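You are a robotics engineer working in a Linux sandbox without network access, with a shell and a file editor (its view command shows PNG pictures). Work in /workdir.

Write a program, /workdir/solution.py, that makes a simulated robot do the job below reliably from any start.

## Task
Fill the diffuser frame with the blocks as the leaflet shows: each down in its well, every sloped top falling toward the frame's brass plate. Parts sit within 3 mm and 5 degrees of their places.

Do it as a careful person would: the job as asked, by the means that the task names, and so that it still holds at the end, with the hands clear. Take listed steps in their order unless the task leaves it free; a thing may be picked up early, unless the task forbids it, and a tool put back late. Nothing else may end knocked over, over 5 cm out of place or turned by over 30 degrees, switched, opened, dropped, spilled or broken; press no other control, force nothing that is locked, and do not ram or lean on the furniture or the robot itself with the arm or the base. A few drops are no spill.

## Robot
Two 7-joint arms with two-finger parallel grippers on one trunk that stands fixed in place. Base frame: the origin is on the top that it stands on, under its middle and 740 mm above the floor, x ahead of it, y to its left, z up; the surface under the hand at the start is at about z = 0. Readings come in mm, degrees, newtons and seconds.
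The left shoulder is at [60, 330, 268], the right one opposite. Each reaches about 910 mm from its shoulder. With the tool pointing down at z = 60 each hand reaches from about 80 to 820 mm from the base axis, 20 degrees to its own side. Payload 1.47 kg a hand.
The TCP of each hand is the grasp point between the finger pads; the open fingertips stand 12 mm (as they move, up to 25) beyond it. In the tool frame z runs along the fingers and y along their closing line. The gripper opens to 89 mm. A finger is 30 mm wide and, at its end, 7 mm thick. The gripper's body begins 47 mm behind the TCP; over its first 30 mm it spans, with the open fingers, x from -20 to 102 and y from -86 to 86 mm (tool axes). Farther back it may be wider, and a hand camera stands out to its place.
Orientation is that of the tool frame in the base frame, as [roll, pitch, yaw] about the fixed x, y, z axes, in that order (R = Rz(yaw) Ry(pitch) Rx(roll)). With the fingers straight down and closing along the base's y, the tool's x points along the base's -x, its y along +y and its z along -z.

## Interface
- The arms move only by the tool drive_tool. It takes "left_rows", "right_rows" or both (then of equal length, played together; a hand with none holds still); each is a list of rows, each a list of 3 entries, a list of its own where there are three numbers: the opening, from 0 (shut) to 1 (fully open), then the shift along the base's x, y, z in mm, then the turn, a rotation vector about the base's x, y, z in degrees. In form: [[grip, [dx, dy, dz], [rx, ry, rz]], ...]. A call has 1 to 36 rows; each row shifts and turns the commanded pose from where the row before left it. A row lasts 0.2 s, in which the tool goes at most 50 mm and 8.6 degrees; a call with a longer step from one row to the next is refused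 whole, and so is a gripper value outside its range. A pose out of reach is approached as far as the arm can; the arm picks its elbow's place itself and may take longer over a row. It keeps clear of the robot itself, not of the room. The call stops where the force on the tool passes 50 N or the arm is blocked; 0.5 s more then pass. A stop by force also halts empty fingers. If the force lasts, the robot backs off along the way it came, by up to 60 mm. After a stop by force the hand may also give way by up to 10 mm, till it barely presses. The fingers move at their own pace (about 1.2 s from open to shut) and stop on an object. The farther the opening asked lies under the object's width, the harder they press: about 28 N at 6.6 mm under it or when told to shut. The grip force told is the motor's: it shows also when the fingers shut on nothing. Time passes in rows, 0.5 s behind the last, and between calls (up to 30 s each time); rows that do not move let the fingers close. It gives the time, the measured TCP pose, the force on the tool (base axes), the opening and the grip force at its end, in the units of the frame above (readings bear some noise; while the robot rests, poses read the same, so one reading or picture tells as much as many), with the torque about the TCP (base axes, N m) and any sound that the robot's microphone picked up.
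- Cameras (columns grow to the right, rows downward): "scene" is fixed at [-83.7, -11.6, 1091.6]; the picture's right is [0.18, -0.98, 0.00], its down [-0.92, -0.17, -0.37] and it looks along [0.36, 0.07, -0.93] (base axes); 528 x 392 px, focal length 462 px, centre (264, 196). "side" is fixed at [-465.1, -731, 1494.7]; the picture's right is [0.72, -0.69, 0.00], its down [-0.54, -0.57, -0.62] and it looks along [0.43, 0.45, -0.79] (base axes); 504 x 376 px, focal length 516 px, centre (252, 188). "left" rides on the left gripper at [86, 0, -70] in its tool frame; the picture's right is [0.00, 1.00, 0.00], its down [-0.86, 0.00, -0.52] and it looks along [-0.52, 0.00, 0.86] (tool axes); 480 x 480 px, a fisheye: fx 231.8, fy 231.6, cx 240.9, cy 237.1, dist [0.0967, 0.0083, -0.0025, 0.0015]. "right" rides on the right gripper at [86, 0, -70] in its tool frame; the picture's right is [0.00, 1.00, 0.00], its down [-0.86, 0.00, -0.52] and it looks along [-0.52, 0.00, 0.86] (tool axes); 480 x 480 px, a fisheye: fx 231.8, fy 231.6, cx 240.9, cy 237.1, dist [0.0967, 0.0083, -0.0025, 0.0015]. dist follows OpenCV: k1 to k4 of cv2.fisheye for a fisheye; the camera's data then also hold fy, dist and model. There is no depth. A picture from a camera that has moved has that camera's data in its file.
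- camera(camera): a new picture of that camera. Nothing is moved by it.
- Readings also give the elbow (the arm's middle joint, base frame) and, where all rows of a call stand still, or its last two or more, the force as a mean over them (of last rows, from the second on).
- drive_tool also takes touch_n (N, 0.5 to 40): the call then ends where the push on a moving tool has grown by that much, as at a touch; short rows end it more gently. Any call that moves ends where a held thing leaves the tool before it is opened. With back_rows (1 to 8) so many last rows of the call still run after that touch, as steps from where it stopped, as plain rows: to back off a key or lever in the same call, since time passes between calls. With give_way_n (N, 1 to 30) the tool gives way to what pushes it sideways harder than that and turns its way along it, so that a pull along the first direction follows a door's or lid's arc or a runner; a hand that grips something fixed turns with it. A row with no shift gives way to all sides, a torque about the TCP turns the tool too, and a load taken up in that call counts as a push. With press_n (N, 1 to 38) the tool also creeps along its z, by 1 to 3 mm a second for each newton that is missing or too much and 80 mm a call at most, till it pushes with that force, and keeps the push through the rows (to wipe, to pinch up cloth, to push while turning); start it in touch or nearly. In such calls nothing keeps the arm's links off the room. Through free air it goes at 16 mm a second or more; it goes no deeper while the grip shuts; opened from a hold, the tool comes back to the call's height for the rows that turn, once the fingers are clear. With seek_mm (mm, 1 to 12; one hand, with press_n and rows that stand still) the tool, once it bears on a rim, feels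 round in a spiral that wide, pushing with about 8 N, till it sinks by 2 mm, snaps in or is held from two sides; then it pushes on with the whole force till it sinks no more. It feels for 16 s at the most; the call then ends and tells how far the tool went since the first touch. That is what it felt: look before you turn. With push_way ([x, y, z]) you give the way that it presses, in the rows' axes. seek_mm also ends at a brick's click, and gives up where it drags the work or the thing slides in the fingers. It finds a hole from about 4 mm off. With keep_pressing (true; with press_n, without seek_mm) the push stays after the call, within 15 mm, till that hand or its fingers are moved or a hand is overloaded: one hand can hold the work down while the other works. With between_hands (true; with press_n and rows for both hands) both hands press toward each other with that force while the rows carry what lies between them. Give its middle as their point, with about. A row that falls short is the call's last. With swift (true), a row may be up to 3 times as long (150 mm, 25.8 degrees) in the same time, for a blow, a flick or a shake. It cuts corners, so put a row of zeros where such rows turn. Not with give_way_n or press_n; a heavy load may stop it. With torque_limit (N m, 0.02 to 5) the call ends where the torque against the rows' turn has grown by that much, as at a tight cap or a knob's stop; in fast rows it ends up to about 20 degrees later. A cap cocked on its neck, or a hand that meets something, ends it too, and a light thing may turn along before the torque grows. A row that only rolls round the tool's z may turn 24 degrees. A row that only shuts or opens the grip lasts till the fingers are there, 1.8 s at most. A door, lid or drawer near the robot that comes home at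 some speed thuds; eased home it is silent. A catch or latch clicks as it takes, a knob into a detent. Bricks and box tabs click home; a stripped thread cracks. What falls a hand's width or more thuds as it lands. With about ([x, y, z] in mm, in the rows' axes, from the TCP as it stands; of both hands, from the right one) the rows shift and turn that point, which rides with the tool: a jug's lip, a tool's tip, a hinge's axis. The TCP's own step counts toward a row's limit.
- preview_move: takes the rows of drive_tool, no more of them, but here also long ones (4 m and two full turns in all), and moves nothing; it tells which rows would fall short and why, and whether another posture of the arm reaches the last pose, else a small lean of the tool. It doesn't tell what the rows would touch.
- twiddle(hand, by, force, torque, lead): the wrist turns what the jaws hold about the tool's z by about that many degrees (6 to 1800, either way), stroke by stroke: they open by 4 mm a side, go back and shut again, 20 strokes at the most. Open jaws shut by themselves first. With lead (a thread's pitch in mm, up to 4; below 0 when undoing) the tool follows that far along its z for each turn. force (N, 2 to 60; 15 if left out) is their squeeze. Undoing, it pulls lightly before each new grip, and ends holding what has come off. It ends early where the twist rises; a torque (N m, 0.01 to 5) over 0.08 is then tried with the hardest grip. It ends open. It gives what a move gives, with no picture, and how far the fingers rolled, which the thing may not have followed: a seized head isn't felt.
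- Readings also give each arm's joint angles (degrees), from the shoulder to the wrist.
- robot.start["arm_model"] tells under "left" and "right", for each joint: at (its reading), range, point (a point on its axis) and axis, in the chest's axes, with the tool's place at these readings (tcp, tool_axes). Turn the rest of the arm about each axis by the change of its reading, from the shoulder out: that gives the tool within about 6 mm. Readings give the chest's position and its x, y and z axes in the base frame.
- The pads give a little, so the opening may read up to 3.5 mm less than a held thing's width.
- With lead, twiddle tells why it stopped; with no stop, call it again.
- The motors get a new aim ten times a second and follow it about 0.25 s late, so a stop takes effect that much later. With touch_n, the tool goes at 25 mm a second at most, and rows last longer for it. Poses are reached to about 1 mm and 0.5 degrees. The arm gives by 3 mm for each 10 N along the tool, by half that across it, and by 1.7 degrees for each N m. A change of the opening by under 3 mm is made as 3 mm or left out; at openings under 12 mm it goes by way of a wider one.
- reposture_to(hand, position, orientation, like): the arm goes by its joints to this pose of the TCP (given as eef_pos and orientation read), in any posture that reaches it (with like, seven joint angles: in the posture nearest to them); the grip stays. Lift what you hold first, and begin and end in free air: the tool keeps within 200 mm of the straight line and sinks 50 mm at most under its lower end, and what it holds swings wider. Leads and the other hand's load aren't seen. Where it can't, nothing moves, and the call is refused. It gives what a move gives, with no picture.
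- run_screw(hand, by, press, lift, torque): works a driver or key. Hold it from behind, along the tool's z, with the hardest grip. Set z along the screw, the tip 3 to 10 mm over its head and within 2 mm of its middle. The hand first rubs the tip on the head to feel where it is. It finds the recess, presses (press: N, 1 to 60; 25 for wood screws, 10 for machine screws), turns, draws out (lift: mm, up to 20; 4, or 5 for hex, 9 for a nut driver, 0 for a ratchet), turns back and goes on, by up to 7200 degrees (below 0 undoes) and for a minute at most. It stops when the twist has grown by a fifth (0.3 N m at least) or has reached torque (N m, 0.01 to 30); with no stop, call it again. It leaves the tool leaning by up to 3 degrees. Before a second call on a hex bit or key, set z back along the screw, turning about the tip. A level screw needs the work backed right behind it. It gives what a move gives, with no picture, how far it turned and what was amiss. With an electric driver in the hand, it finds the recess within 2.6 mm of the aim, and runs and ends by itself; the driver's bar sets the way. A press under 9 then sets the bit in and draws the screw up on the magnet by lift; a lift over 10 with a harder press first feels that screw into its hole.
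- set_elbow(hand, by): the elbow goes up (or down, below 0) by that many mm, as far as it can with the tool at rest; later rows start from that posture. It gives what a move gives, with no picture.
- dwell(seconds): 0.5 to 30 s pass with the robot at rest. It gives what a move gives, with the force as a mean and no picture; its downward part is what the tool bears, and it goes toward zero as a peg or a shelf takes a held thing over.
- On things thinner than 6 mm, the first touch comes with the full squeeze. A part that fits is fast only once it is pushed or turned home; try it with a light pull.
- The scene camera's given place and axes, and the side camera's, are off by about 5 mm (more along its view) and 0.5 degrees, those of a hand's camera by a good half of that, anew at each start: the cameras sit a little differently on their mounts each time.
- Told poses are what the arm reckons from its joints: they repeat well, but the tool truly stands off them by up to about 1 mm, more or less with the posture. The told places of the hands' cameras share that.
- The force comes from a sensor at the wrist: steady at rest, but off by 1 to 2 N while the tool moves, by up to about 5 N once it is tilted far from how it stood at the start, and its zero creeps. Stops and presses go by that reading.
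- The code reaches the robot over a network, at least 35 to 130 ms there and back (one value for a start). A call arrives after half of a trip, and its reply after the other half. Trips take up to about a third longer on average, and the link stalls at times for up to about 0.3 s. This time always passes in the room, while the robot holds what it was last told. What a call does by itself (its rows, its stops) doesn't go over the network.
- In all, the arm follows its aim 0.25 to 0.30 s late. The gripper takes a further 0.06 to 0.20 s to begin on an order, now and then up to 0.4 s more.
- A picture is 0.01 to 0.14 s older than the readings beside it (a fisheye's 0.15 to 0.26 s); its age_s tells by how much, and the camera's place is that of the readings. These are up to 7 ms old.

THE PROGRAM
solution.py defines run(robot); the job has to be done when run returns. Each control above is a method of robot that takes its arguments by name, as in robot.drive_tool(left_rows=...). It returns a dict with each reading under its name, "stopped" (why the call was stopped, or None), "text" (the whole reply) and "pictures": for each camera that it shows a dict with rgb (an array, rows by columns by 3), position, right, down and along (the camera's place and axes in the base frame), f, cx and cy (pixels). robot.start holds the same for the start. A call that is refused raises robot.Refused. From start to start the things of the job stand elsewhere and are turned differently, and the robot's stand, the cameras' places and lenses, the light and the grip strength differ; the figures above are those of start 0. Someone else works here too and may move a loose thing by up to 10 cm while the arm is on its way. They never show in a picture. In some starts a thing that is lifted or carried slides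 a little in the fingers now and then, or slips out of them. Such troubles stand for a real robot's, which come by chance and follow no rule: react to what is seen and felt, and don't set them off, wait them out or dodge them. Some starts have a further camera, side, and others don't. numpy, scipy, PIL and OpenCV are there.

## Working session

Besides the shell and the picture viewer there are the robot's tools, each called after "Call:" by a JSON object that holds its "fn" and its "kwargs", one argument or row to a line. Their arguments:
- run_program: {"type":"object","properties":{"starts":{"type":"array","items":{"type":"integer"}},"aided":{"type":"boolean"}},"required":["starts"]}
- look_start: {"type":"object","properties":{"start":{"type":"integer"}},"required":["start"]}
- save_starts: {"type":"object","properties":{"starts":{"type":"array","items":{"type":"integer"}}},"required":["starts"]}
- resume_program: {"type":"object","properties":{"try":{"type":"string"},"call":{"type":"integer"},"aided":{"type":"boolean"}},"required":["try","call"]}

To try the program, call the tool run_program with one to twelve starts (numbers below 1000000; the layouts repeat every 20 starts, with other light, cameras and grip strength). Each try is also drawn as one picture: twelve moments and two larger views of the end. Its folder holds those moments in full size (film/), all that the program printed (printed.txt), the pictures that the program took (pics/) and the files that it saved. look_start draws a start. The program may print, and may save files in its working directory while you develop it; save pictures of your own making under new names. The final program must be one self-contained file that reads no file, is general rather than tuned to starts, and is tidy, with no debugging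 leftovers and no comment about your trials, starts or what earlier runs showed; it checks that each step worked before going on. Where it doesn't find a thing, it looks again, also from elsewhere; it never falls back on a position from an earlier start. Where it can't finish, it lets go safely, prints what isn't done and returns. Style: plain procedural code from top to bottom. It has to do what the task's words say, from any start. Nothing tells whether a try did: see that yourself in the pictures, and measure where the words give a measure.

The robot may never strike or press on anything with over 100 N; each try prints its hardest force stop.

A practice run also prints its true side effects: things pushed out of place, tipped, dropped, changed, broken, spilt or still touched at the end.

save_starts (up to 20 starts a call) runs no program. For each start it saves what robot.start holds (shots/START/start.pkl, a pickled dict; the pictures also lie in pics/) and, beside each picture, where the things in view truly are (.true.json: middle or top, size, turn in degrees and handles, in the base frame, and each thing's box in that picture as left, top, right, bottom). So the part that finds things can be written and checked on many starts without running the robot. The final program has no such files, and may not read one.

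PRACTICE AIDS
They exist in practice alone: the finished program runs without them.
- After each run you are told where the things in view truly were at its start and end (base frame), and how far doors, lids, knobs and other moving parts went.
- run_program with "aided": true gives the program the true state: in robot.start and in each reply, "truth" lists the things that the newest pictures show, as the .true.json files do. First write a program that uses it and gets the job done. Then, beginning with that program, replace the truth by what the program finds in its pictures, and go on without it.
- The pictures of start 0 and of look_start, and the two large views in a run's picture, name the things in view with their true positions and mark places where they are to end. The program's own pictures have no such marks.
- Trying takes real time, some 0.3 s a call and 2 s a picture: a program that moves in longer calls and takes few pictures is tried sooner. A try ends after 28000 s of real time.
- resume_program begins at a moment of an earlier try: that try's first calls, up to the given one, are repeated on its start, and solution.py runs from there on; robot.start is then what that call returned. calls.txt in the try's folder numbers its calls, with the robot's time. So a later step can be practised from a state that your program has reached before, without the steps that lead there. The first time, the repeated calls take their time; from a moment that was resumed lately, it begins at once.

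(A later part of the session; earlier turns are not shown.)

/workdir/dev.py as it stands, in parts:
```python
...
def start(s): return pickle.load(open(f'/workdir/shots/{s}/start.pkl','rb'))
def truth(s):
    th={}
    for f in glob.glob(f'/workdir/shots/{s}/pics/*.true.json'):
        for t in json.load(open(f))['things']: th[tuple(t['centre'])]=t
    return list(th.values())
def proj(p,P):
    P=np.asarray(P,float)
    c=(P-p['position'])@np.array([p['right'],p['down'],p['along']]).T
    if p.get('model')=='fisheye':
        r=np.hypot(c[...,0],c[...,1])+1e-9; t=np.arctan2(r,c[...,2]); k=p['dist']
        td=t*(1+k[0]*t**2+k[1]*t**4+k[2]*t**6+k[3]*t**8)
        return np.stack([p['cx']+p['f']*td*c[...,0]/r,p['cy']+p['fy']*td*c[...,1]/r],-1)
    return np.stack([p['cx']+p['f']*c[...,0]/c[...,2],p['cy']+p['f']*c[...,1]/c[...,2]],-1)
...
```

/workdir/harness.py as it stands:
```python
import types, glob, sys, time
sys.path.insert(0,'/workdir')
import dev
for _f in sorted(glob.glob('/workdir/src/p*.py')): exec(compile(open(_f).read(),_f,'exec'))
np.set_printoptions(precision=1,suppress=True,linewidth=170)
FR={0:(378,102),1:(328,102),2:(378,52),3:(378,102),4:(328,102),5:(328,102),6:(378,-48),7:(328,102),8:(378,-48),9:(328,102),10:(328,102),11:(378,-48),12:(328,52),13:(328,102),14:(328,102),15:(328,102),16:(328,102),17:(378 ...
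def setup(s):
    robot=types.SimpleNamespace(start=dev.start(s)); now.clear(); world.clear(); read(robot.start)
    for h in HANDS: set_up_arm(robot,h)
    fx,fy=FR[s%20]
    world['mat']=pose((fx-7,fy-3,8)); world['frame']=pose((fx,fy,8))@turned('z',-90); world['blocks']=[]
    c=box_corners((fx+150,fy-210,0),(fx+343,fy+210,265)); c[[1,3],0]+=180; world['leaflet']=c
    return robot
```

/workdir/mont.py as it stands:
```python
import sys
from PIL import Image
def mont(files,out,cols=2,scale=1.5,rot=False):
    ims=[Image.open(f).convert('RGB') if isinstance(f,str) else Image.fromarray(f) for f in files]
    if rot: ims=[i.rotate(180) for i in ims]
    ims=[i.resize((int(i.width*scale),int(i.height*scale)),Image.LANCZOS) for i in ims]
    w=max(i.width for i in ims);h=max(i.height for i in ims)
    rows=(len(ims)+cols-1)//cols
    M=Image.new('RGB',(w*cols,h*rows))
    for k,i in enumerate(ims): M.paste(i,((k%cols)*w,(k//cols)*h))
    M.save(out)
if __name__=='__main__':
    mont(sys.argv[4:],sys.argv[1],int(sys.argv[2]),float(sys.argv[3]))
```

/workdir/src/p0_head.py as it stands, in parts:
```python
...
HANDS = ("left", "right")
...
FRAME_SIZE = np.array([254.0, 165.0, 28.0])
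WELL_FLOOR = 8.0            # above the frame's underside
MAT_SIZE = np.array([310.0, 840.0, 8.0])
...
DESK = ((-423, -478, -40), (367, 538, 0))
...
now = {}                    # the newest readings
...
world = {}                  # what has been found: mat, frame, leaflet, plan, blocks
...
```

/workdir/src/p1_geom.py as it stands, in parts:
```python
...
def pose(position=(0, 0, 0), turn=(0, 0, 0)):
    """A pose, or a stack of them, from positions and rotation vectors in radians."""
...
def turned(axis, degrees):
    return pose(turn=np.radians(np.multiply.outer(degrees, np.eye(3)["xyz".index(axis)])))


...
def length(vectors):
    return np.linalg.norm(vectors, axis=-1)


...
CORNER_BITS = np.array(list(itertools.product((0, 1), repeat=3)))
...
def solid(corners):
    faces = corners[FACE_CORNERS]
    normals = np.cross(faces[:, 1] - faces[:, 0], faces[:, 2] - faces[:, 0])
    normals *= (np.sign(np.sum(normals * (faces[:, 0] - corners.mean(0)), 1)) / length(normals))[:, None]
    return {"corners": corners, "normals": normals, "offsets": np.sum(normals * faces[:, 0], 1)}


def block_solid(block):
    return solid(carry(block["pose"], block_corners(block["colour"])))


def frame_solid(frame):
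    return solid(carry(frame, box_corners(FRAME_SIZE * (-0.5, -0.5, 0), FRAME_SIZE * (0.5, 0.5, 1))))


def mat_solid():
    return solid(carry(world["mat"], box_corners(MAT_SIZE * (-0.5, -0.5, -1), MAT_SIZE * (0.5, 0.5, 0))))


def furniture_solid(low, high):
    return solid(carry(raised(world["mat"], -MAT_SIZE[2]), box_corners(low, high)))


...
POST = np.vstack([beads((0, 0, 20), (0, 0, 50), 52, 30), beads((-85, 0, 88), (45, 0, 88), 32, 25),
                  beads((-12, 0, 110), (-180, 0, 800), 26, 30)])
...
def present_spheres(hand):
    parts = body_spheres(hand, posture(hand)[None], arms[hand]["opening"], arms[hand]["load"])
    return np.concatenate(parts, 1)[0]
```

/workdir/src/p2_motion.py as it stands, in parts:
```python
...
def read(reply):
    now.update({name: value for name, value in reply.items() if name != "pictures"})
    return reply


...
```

View /tmp/m.png

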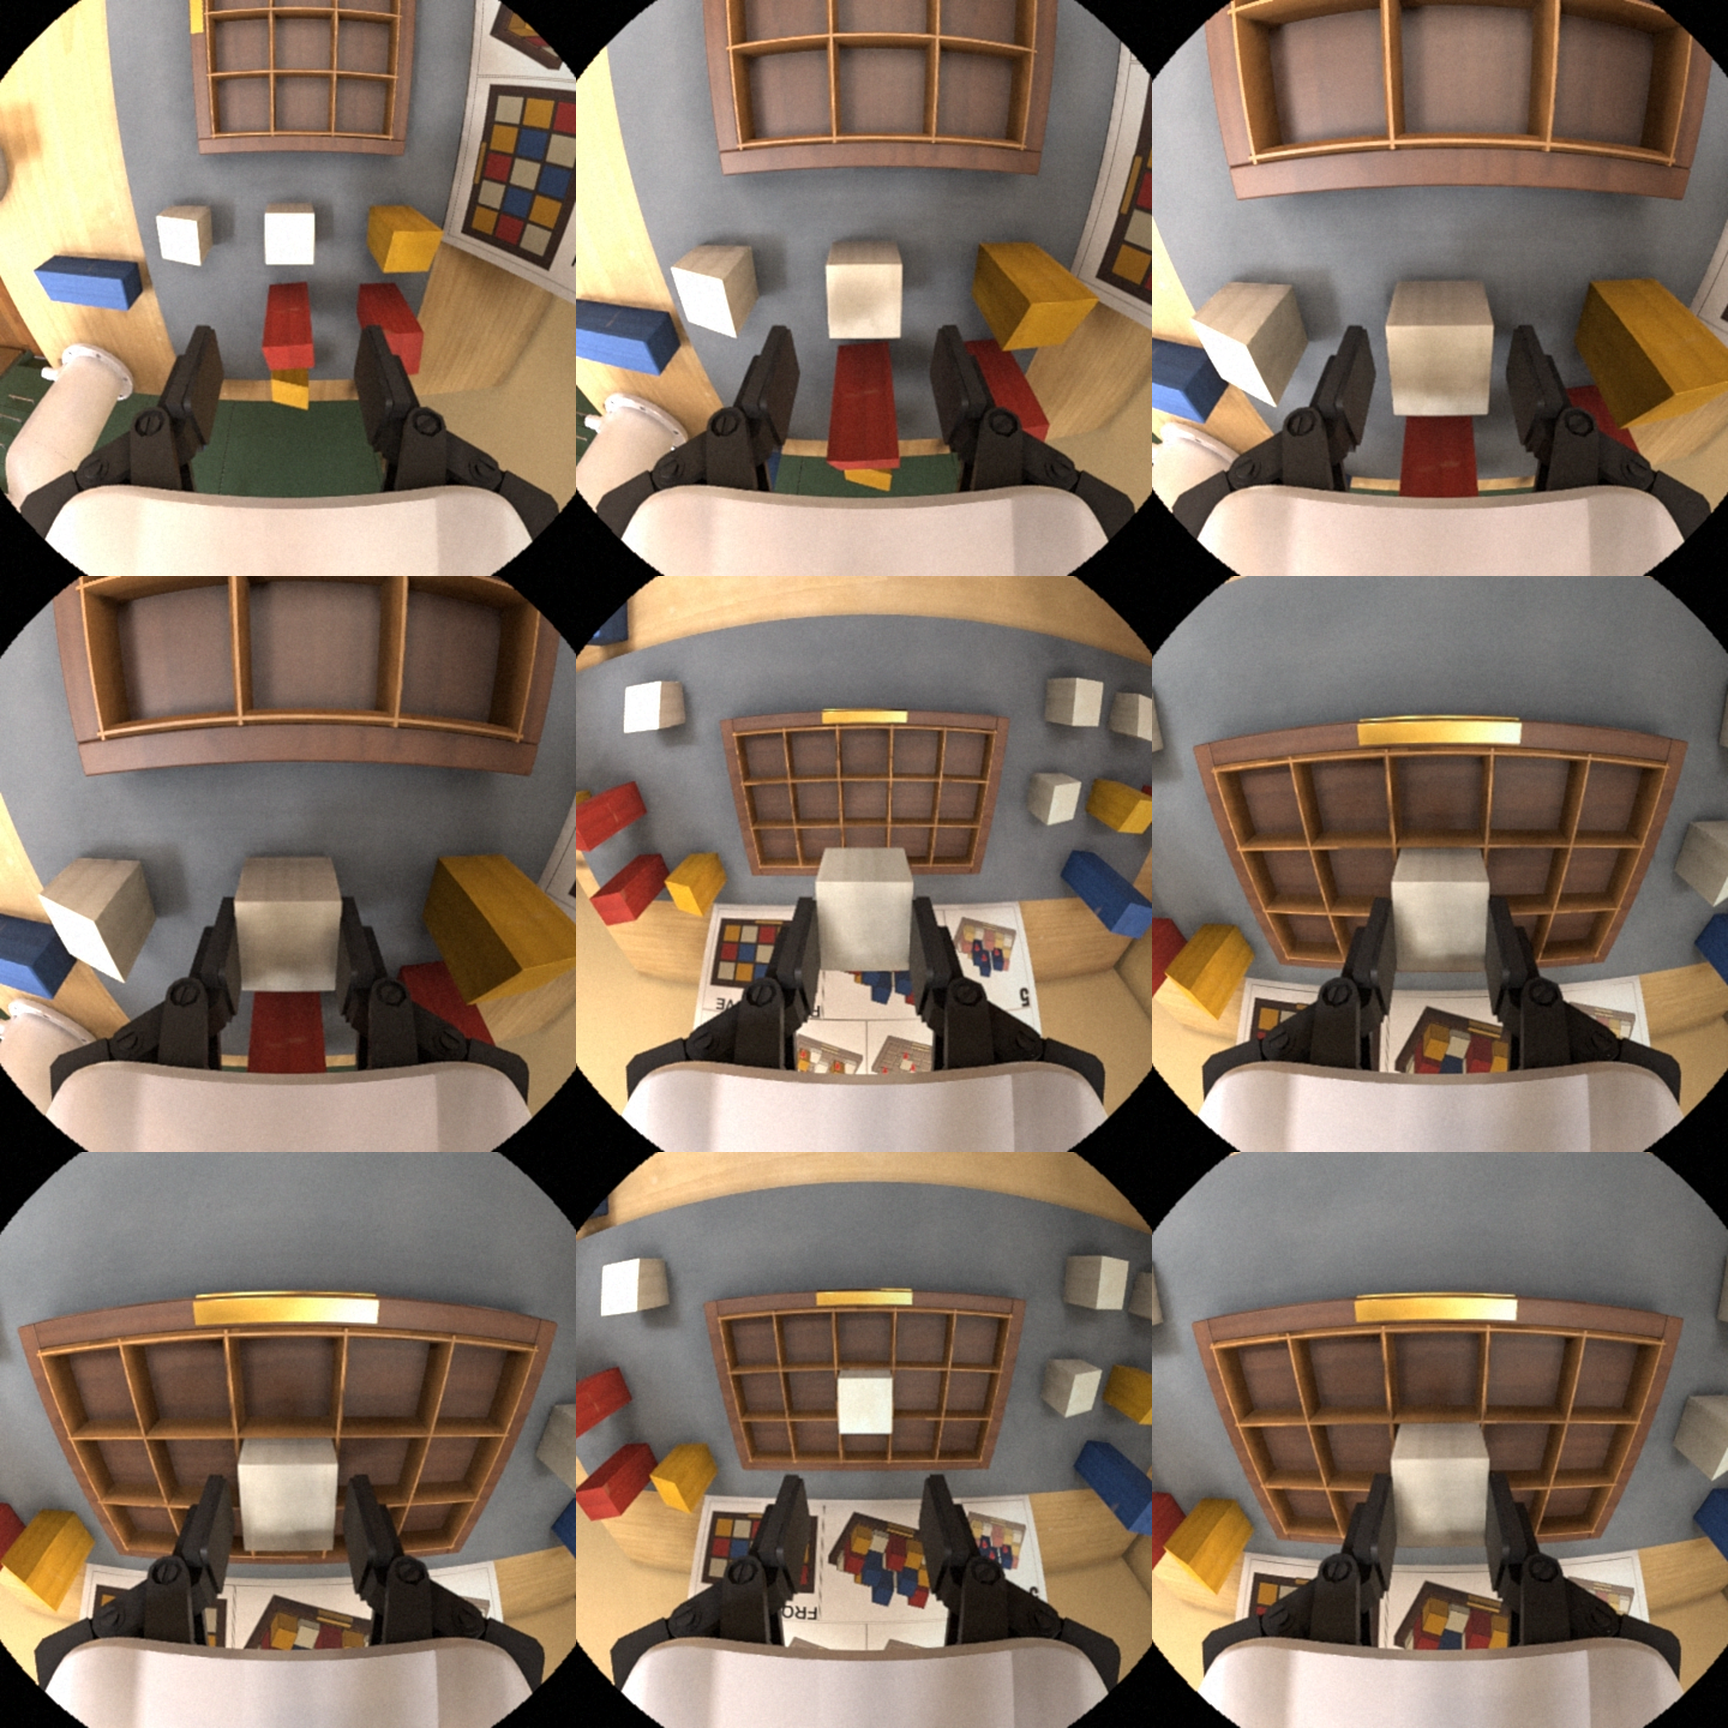

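Call:
{"fn": "save_starts", "kwargs": {
  "starts": [20,21,22,23,24,25,26,27,28,29,30,31,32,33,34,35,36,37,38,39]
}}

```text
shots/20: start.pkl, pics/000_scene.true.json, pics/000_right.true.json, pics/000_left.true.json, pics/000_side.true.json
shots/21: start.pkl, pics/000_scene.true.json, pics/000_right.true.json, pics/000_left.true.json, pics/000_side.true.json
shots/22: start.pkl, pics/000_scene.true.json, pics/000_right.true.json, pics/000_left.true.json, pics/000_side.true.json
shots/23: start.pkl, pics/000_scene.true.json, pics/000_right.true.json, pics/000_left.true.json, pics/000_side.true.json
shots/24: start.pkl, pics/000_scene.true.json, pics/000_right.true.json, pics/000_left.true.json, pics/000_side.true.json
shots/25: start.pkl, pics/000_scene.true.json, pics/000_right.true.json, pics/000_left.true.json, pics/000_side.true.json
shots/26: start.pkl, pics/000_scene.true.json, pics/000_right.true.json, pics/000_left.true.json, pics/000_side.true.json
shots/27: start.pkl, pics/000_scene.true.json, pics/000_right.true.json, pics/000_left.true.json, pics/000_side.true.json
shots/28: start.pkl, pics/000_scene.true.json, pics/000_right.true.json, pics/000_left.true.json, pics/000_side.true.json
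shots/29: start.pkl, pics/000_scene.true.json, pics/000_right.true.json, pics/000_left.true.json, pics/000_side.true.json
shots/30: start.pkl, pics/000_scene.true.json, pics/000_right.true.json, pics/000_left.true.json, pics/000_side.true.json
shots/31: start.pkl, pics/000_scene.true.json, pics/000_right.true.json, pics/000_left.true.json, pics/000_side.true.json
shots/32: start.pkl, pics/000_scene.true.json, pics/000_right.true.json, pics/000_left.true.json, pics/000_side.true.json
shots/33: start.pkl, pics/000_scene.true.json, pics/000_right.true.json, pics/000_left.true.json, pics/000_side.true.json
shots/34: start.pkl, pics/000_scene.true.json, pics/000_right.true.json, pics/000_left.true.json, pics/000_side.true.json
shots/35: start.pkl, pics/000_scene.true.json, pics/000_right.true.json, pics/000_left.true.json, pics/000_side.true.json
shots/36: start.pkl, pics/000_scene.true.json, pics/000_right.true.json, pics/000_left.true.json, pics/000_side.true.json
shots/37: start.pkl, pics/000_scene.true.json, pics/000_right.true.json, pics/000_left.true.json, pics/000_side.true.json
shots/38: start.pkl, pics/000_scene.true.json, pics/000_right.true.json, pics/000_left.true.json, pics/000_side.true.json
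shots/39: start.pkl, pics/000_scene.true.json, pics/000_right.true.json, pics/000_left.true.json, pics/000_side.true.json
```

```bash
cd /workdir; sed -i 's/^WELL_FLOOR = 8.0 /WELL_FLOOR = 12.0/' src/p0_head.py; grep WELL_FLOOR src/p0_head.py
```

```text
WELL_FLOOR = 12.0           # above the frame's underside
```

```bash
cd /workdir; python -c "
import dev
from mont import mont
mont([dev.start(s)['pictures']['right']['rgb'] for s in range(40)],'/tmp/m.png',cols=8,scale=0.48)
mont([dev.start(s)['pictures']['scene']['rgb'] for s in range(20,40)],'/tmp/m2.png',cols=5,scale=0.72)
"
```

```text
(no output)
```

View /tmp/m.png

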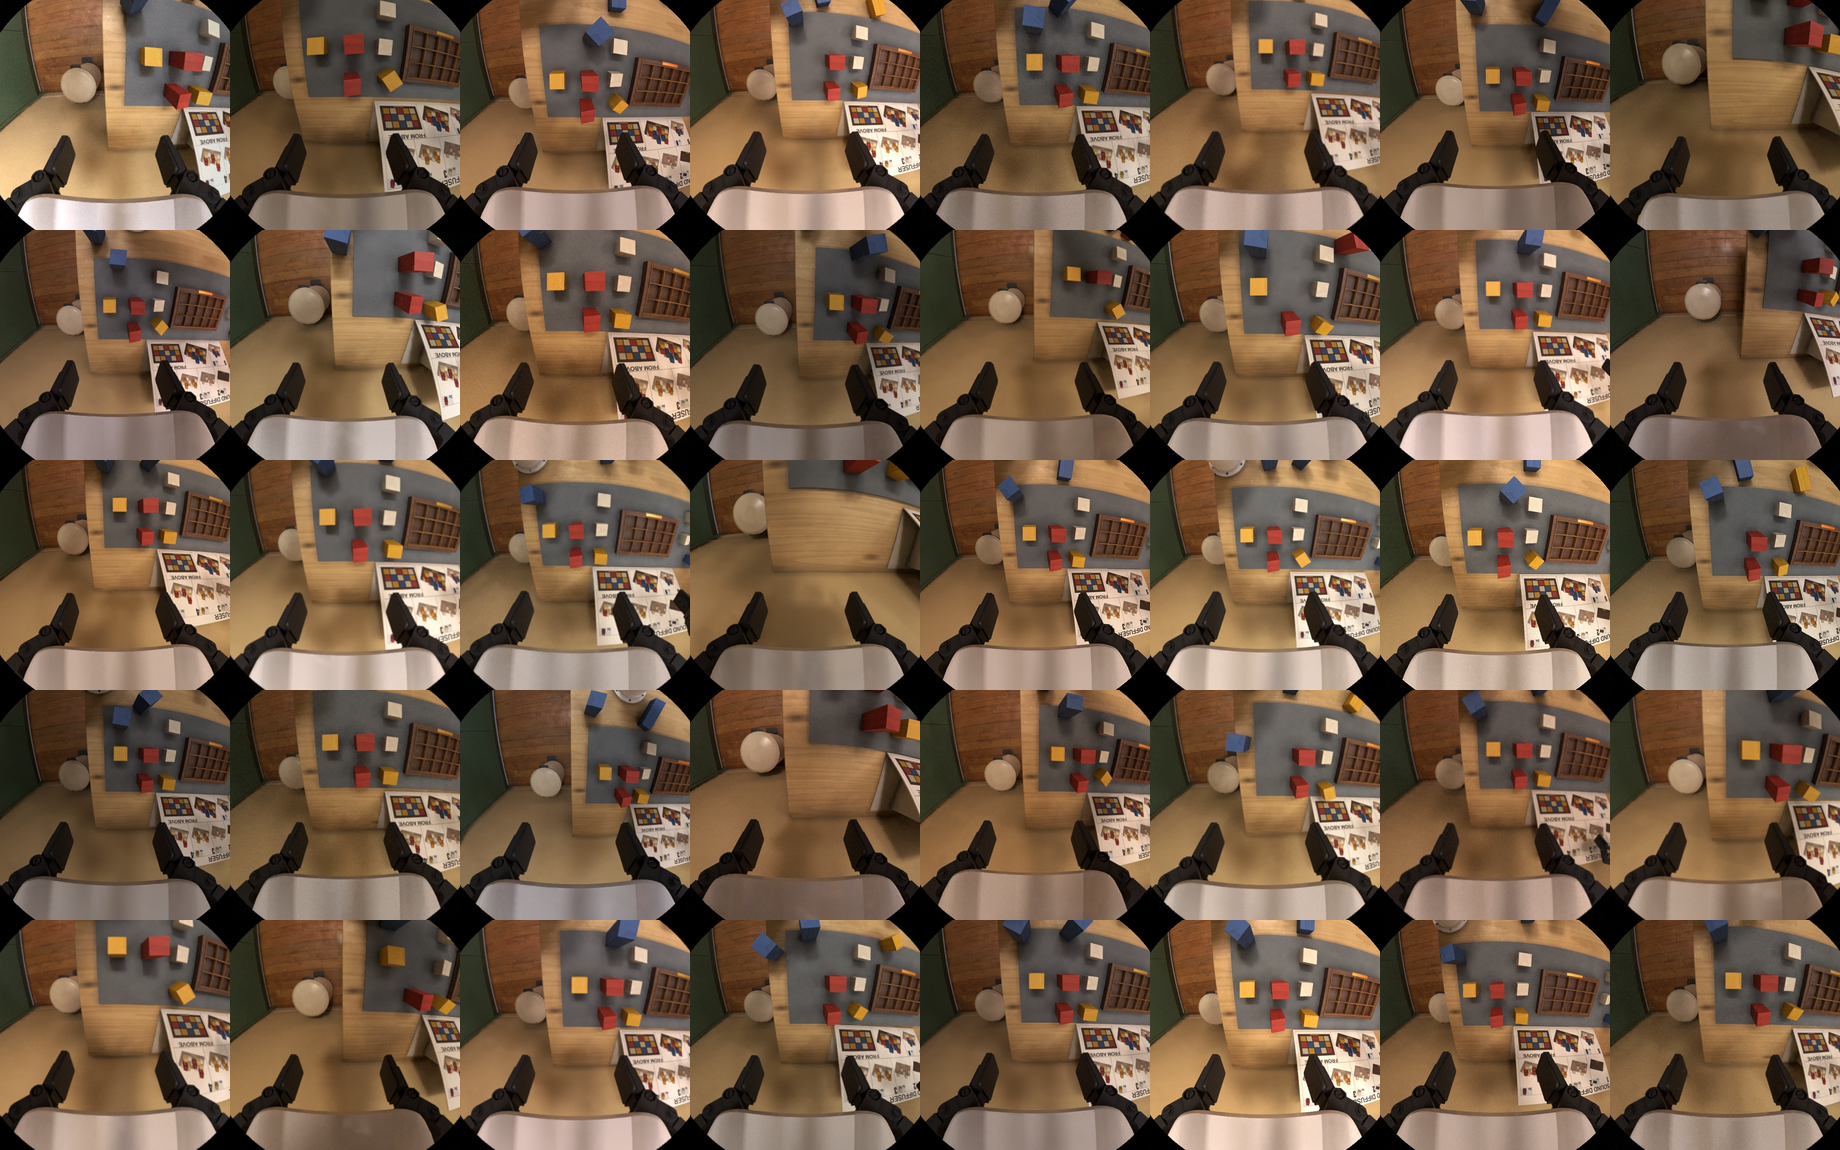

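View /tmp/m2.png

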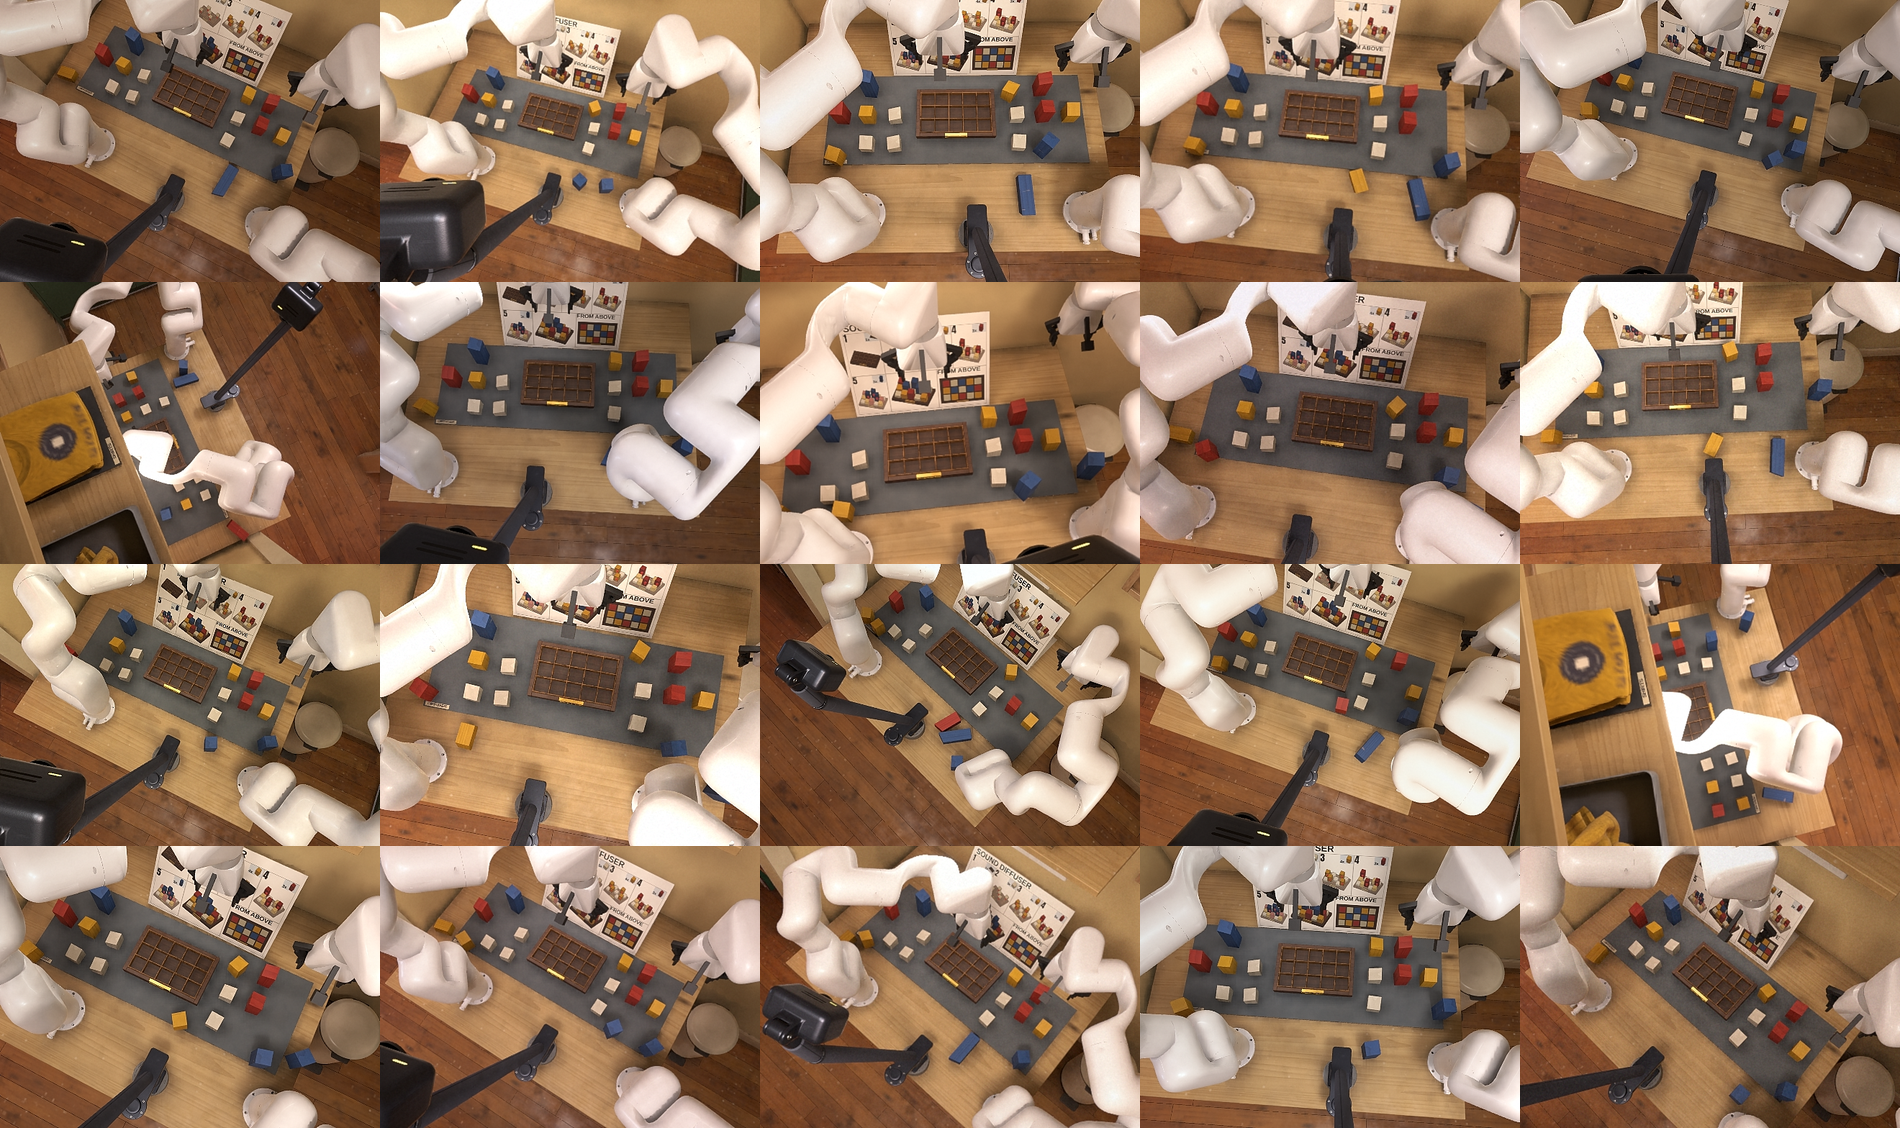

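```bash
cd /workdir; cat > colstats.py <<'EOF'
exec(open('harness.py').read())
import pickle
COL={46:'white',71:'yellow',96:'red',121:'blue'}
def rays(p):
    h,w=p['rgb'].shape[:2]; u,v=np.meshgrid(np.arange(w),np.arange(h))
    x,y=(u-p['cx'])/p['f'],(v-p['cy'])/p.get('fy',p['f'])
    if 'dist' in p:
        r=np.hypot(x,y)+1e-9; t=np.linspace(0,1.7,200); k=p['dist']; td=t*(1+k[0]*t**2+k[1]*t**4+k[2]*t**6+k[3]*t**8)
        t=np.interp(r,td,t); d=np.stack([np.sin(t)*x/r,np.sin(t)*y/r,np.cos(t)],-1)
    else: d=np.stack([x,y,1+0*x],-1); d/=length(d)[...,None]
    return d@np.array([p['right'],p['down'],p['along']])
def hit(sh,o,d):
    den=d@sh['normals'].T; t=(sh['offsets']-sh['normals']@o)/np.where(np.abs(den)<1e-9,1e-9,den)
    a=np.where(den<0,t,-np.inf).max(-1); b=np.where(den>0,t,np.inf).min(-1)
    return np.where((a<b)&(a>0),a,np.inf)
def tblocks(T):
    out=[]
    for t in T:
        if 'block' not in t['name']: continue
        c=COL[int(t['size'][2])]; h=t['size'][2]
        R=turned('z',t['yaw'])
        if t['tilt']>45: R=R@turned('y',90)
        out.append({'colour':c,'pose':pose(t['centre'])@R@pose((0,0,-h/2)),'tilt':t['tilt']})
    return out
if __name__=='__main__':
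  data={}
  def add(p,s,blocks,nowd):
    now.update(nowd); d=rays(p); o=p['position']
    names=['desk','mat','frame','leaflet']+[b['colour'] if b['tilt']<5 else 'x' for b in blocks]
    S=[furniture_solid(*DESK),mat_solid(),frame_solid(world['frame']),solid(world['leaflet']+np.where(CORNER_BITS[:,1:2],1,-1)*[0,100,0])]+[block_solid(b) for b in blocks]
    D=np.stack([hit(x,o,d) for x in S]); lab=D.argmin(0); lab[~np.isfinite(D.min(0))]=-1
    m=np.zeros(lab.shape,np.uint8)
    for sp in np.vstack([POST]+[present_spheres(h) for h in HANDS]):
        dist=length(sp[:3]-o)
        if dist>sp[3]+20 and (sp[:3]-o)@p['along']>0:
            uv=dev.proj(p,sp[:3]); cv2.circle(m,tuple(int(x) for x in uv),int(p['f']*1.15*np.arcsin((sp[3]+4)/dist))+2,1,-1)
    lab[m>0]=-1; lab[d@p['along']<np.cos(1.0)]=-1
    if 'dist' in p: lab[365:]=-1
    img=cv2.GaussianBlur(p['rgb'].astype(np.float32),(0,0),0.8)
    mm=ndimage.binary_erosion(lab==1,iterations=4)
    if mm.sum()<500: return
    ref=np.median(img[mm],0)
    for i,n in enumerate(names):
        e=ndimage.binary_erosion(lab==i,iterations=4)
        px=img[e]
        if len(px)>0: px=px[np.random.randint(0,len(px),min(len(px),150))]; data.setdefault(n,[]).append(np.c_[px,np.tile(ref,(len(px),1))])
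  for s in range(40):
    r=setup(s)
    for c in ('left','right'): add(r.start['pictures'][c],s,tblocks(dev.truth(s)),{})
  for f in glob.glob('runs/006*/shots.pkl'):
    s=int(f.split('start')[1].split('/')[0]); r=setup(s)
    for sh in pickle.load(open(f,'rb')):
        if sh['cam'] in HANDS: add(sh['pic'],s,tblocks(dev.truth(s)),sh['now'])
  data={k:np.vstack(v) for k,v in data.items()}
  pickle.dump(data,open('/tmp/col.pkl','wb'))
EOF
time python colstats.py; cat > colplot.py <<'EOF'
import pickle,numpy as np,cv2
D=pickle.load(open('/tmp/col.pkl','rb'))
C={'desk':(200,150,100),'mat':(100,100,100),'frame':(120,60,20),'white':(0,200,200),'yellow':(230,200,0),'red':(255,0,0),'blue':(0,0,255)}
im=np.full((800,1700,3),255,np.uint8)
for k,c in C.items():
    d=D[k]; L=np.log((d[:,:3]/d[:,3:]+0.08)/1.08); a=L[:,0]-L[:,1]; b=L[:,1]-L[:,2]; l=L[:,1]
    print(k,len(d),[np.percentile(x,[1,10,50,90,99]).round(2).tolist() for x in (a,b,l)])
    i=np.random.randint(0,len(d),6000)
    for x,y in zip(a[i],b[i]): cv2.circle(im,(int(300+x*300),int(600-y*300)),1,c,-1)
    for x,y in zip((a+b)[i],l[i]): cv2.circle(im,(int(1150+x*250),int(350-y*250)),1,c,-1)
print(np.percentile(D['mat'][:,3:],[1,50,99],axis=0), np.percentile(np.log(D['mat'][:,3]/D['mat'][:,4]),[1,50,99]), np.percentile(np.log(D['mat'][:,4]/D['mat'][:,5]),[1,50,99]))
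cv2.imwrite('/tmp/m.png',im[...,::-1])
EOF
python colplot.py
```

```text
desk 25500 [[0.16, 0.19, 0.22, 0.28, 0.31], [0.22, 0.31, 0.37, 0.44, 0.49], [-0.39, 0.05, 0.35, 0.51, 0.63]]
mat 25500 [[-0.03, -0.01, 0.0, 0.02, 0.06], [-0.03, -0.01, -0.0, 0.02, 0.06], [-0.52, -0.24, 0.0, 0.13, 0.26]]
frame 24900 [[0.13, 0.18, 0.28, 0.4, 0.48], [0.06, 0.09, 0.2, 0.51, 0.69], [-1.2, -0.75, -0.28, -0.05, 0.41]]
white 89914 [[-0.01, 0.05, 0.09, 0.14, 0.19], [0.08, 0.11, 0.13, 0.18, 0.25], [-0.4, -0.12, 0.5, 0.79, 0.92]]
yellow 51322 [[0.22, 0.27, 0.33, 0.39, 0.45], [0.67, 0.81, 1.09, 1.26, 1.45], [-0.61, -0.36, 0.08, 0.56, 0.73]]
red 47501 [[0.68, 0.83, 0.98, 1.06, 1.13], [0.09, 0.13, 0.21, 0.3, 0.48], [-1.4, -1.21, -0.91, -0.29, -0.09]]
blue 28283 [[-0.34, -0.31, -0.22, -0.1, 0.02], [-0.42, -0.4, -0.35, -0.2, -0.05], [-1.12, -0.88, -0.58, 0.02, 0.19]]
[[ 61.37640381  59.06212234  56.32495499]
 [ 93.68577576  88.24264145  86.08369827]
 [121.90982056 114.79528809 110.72412109]] [0.00166813 0.05928716 0.11745375] [-0.01811991  0.03467303  0.1069763 ]
real	3m25.035s
user	3m15.959s
sys	0m8.399s
```

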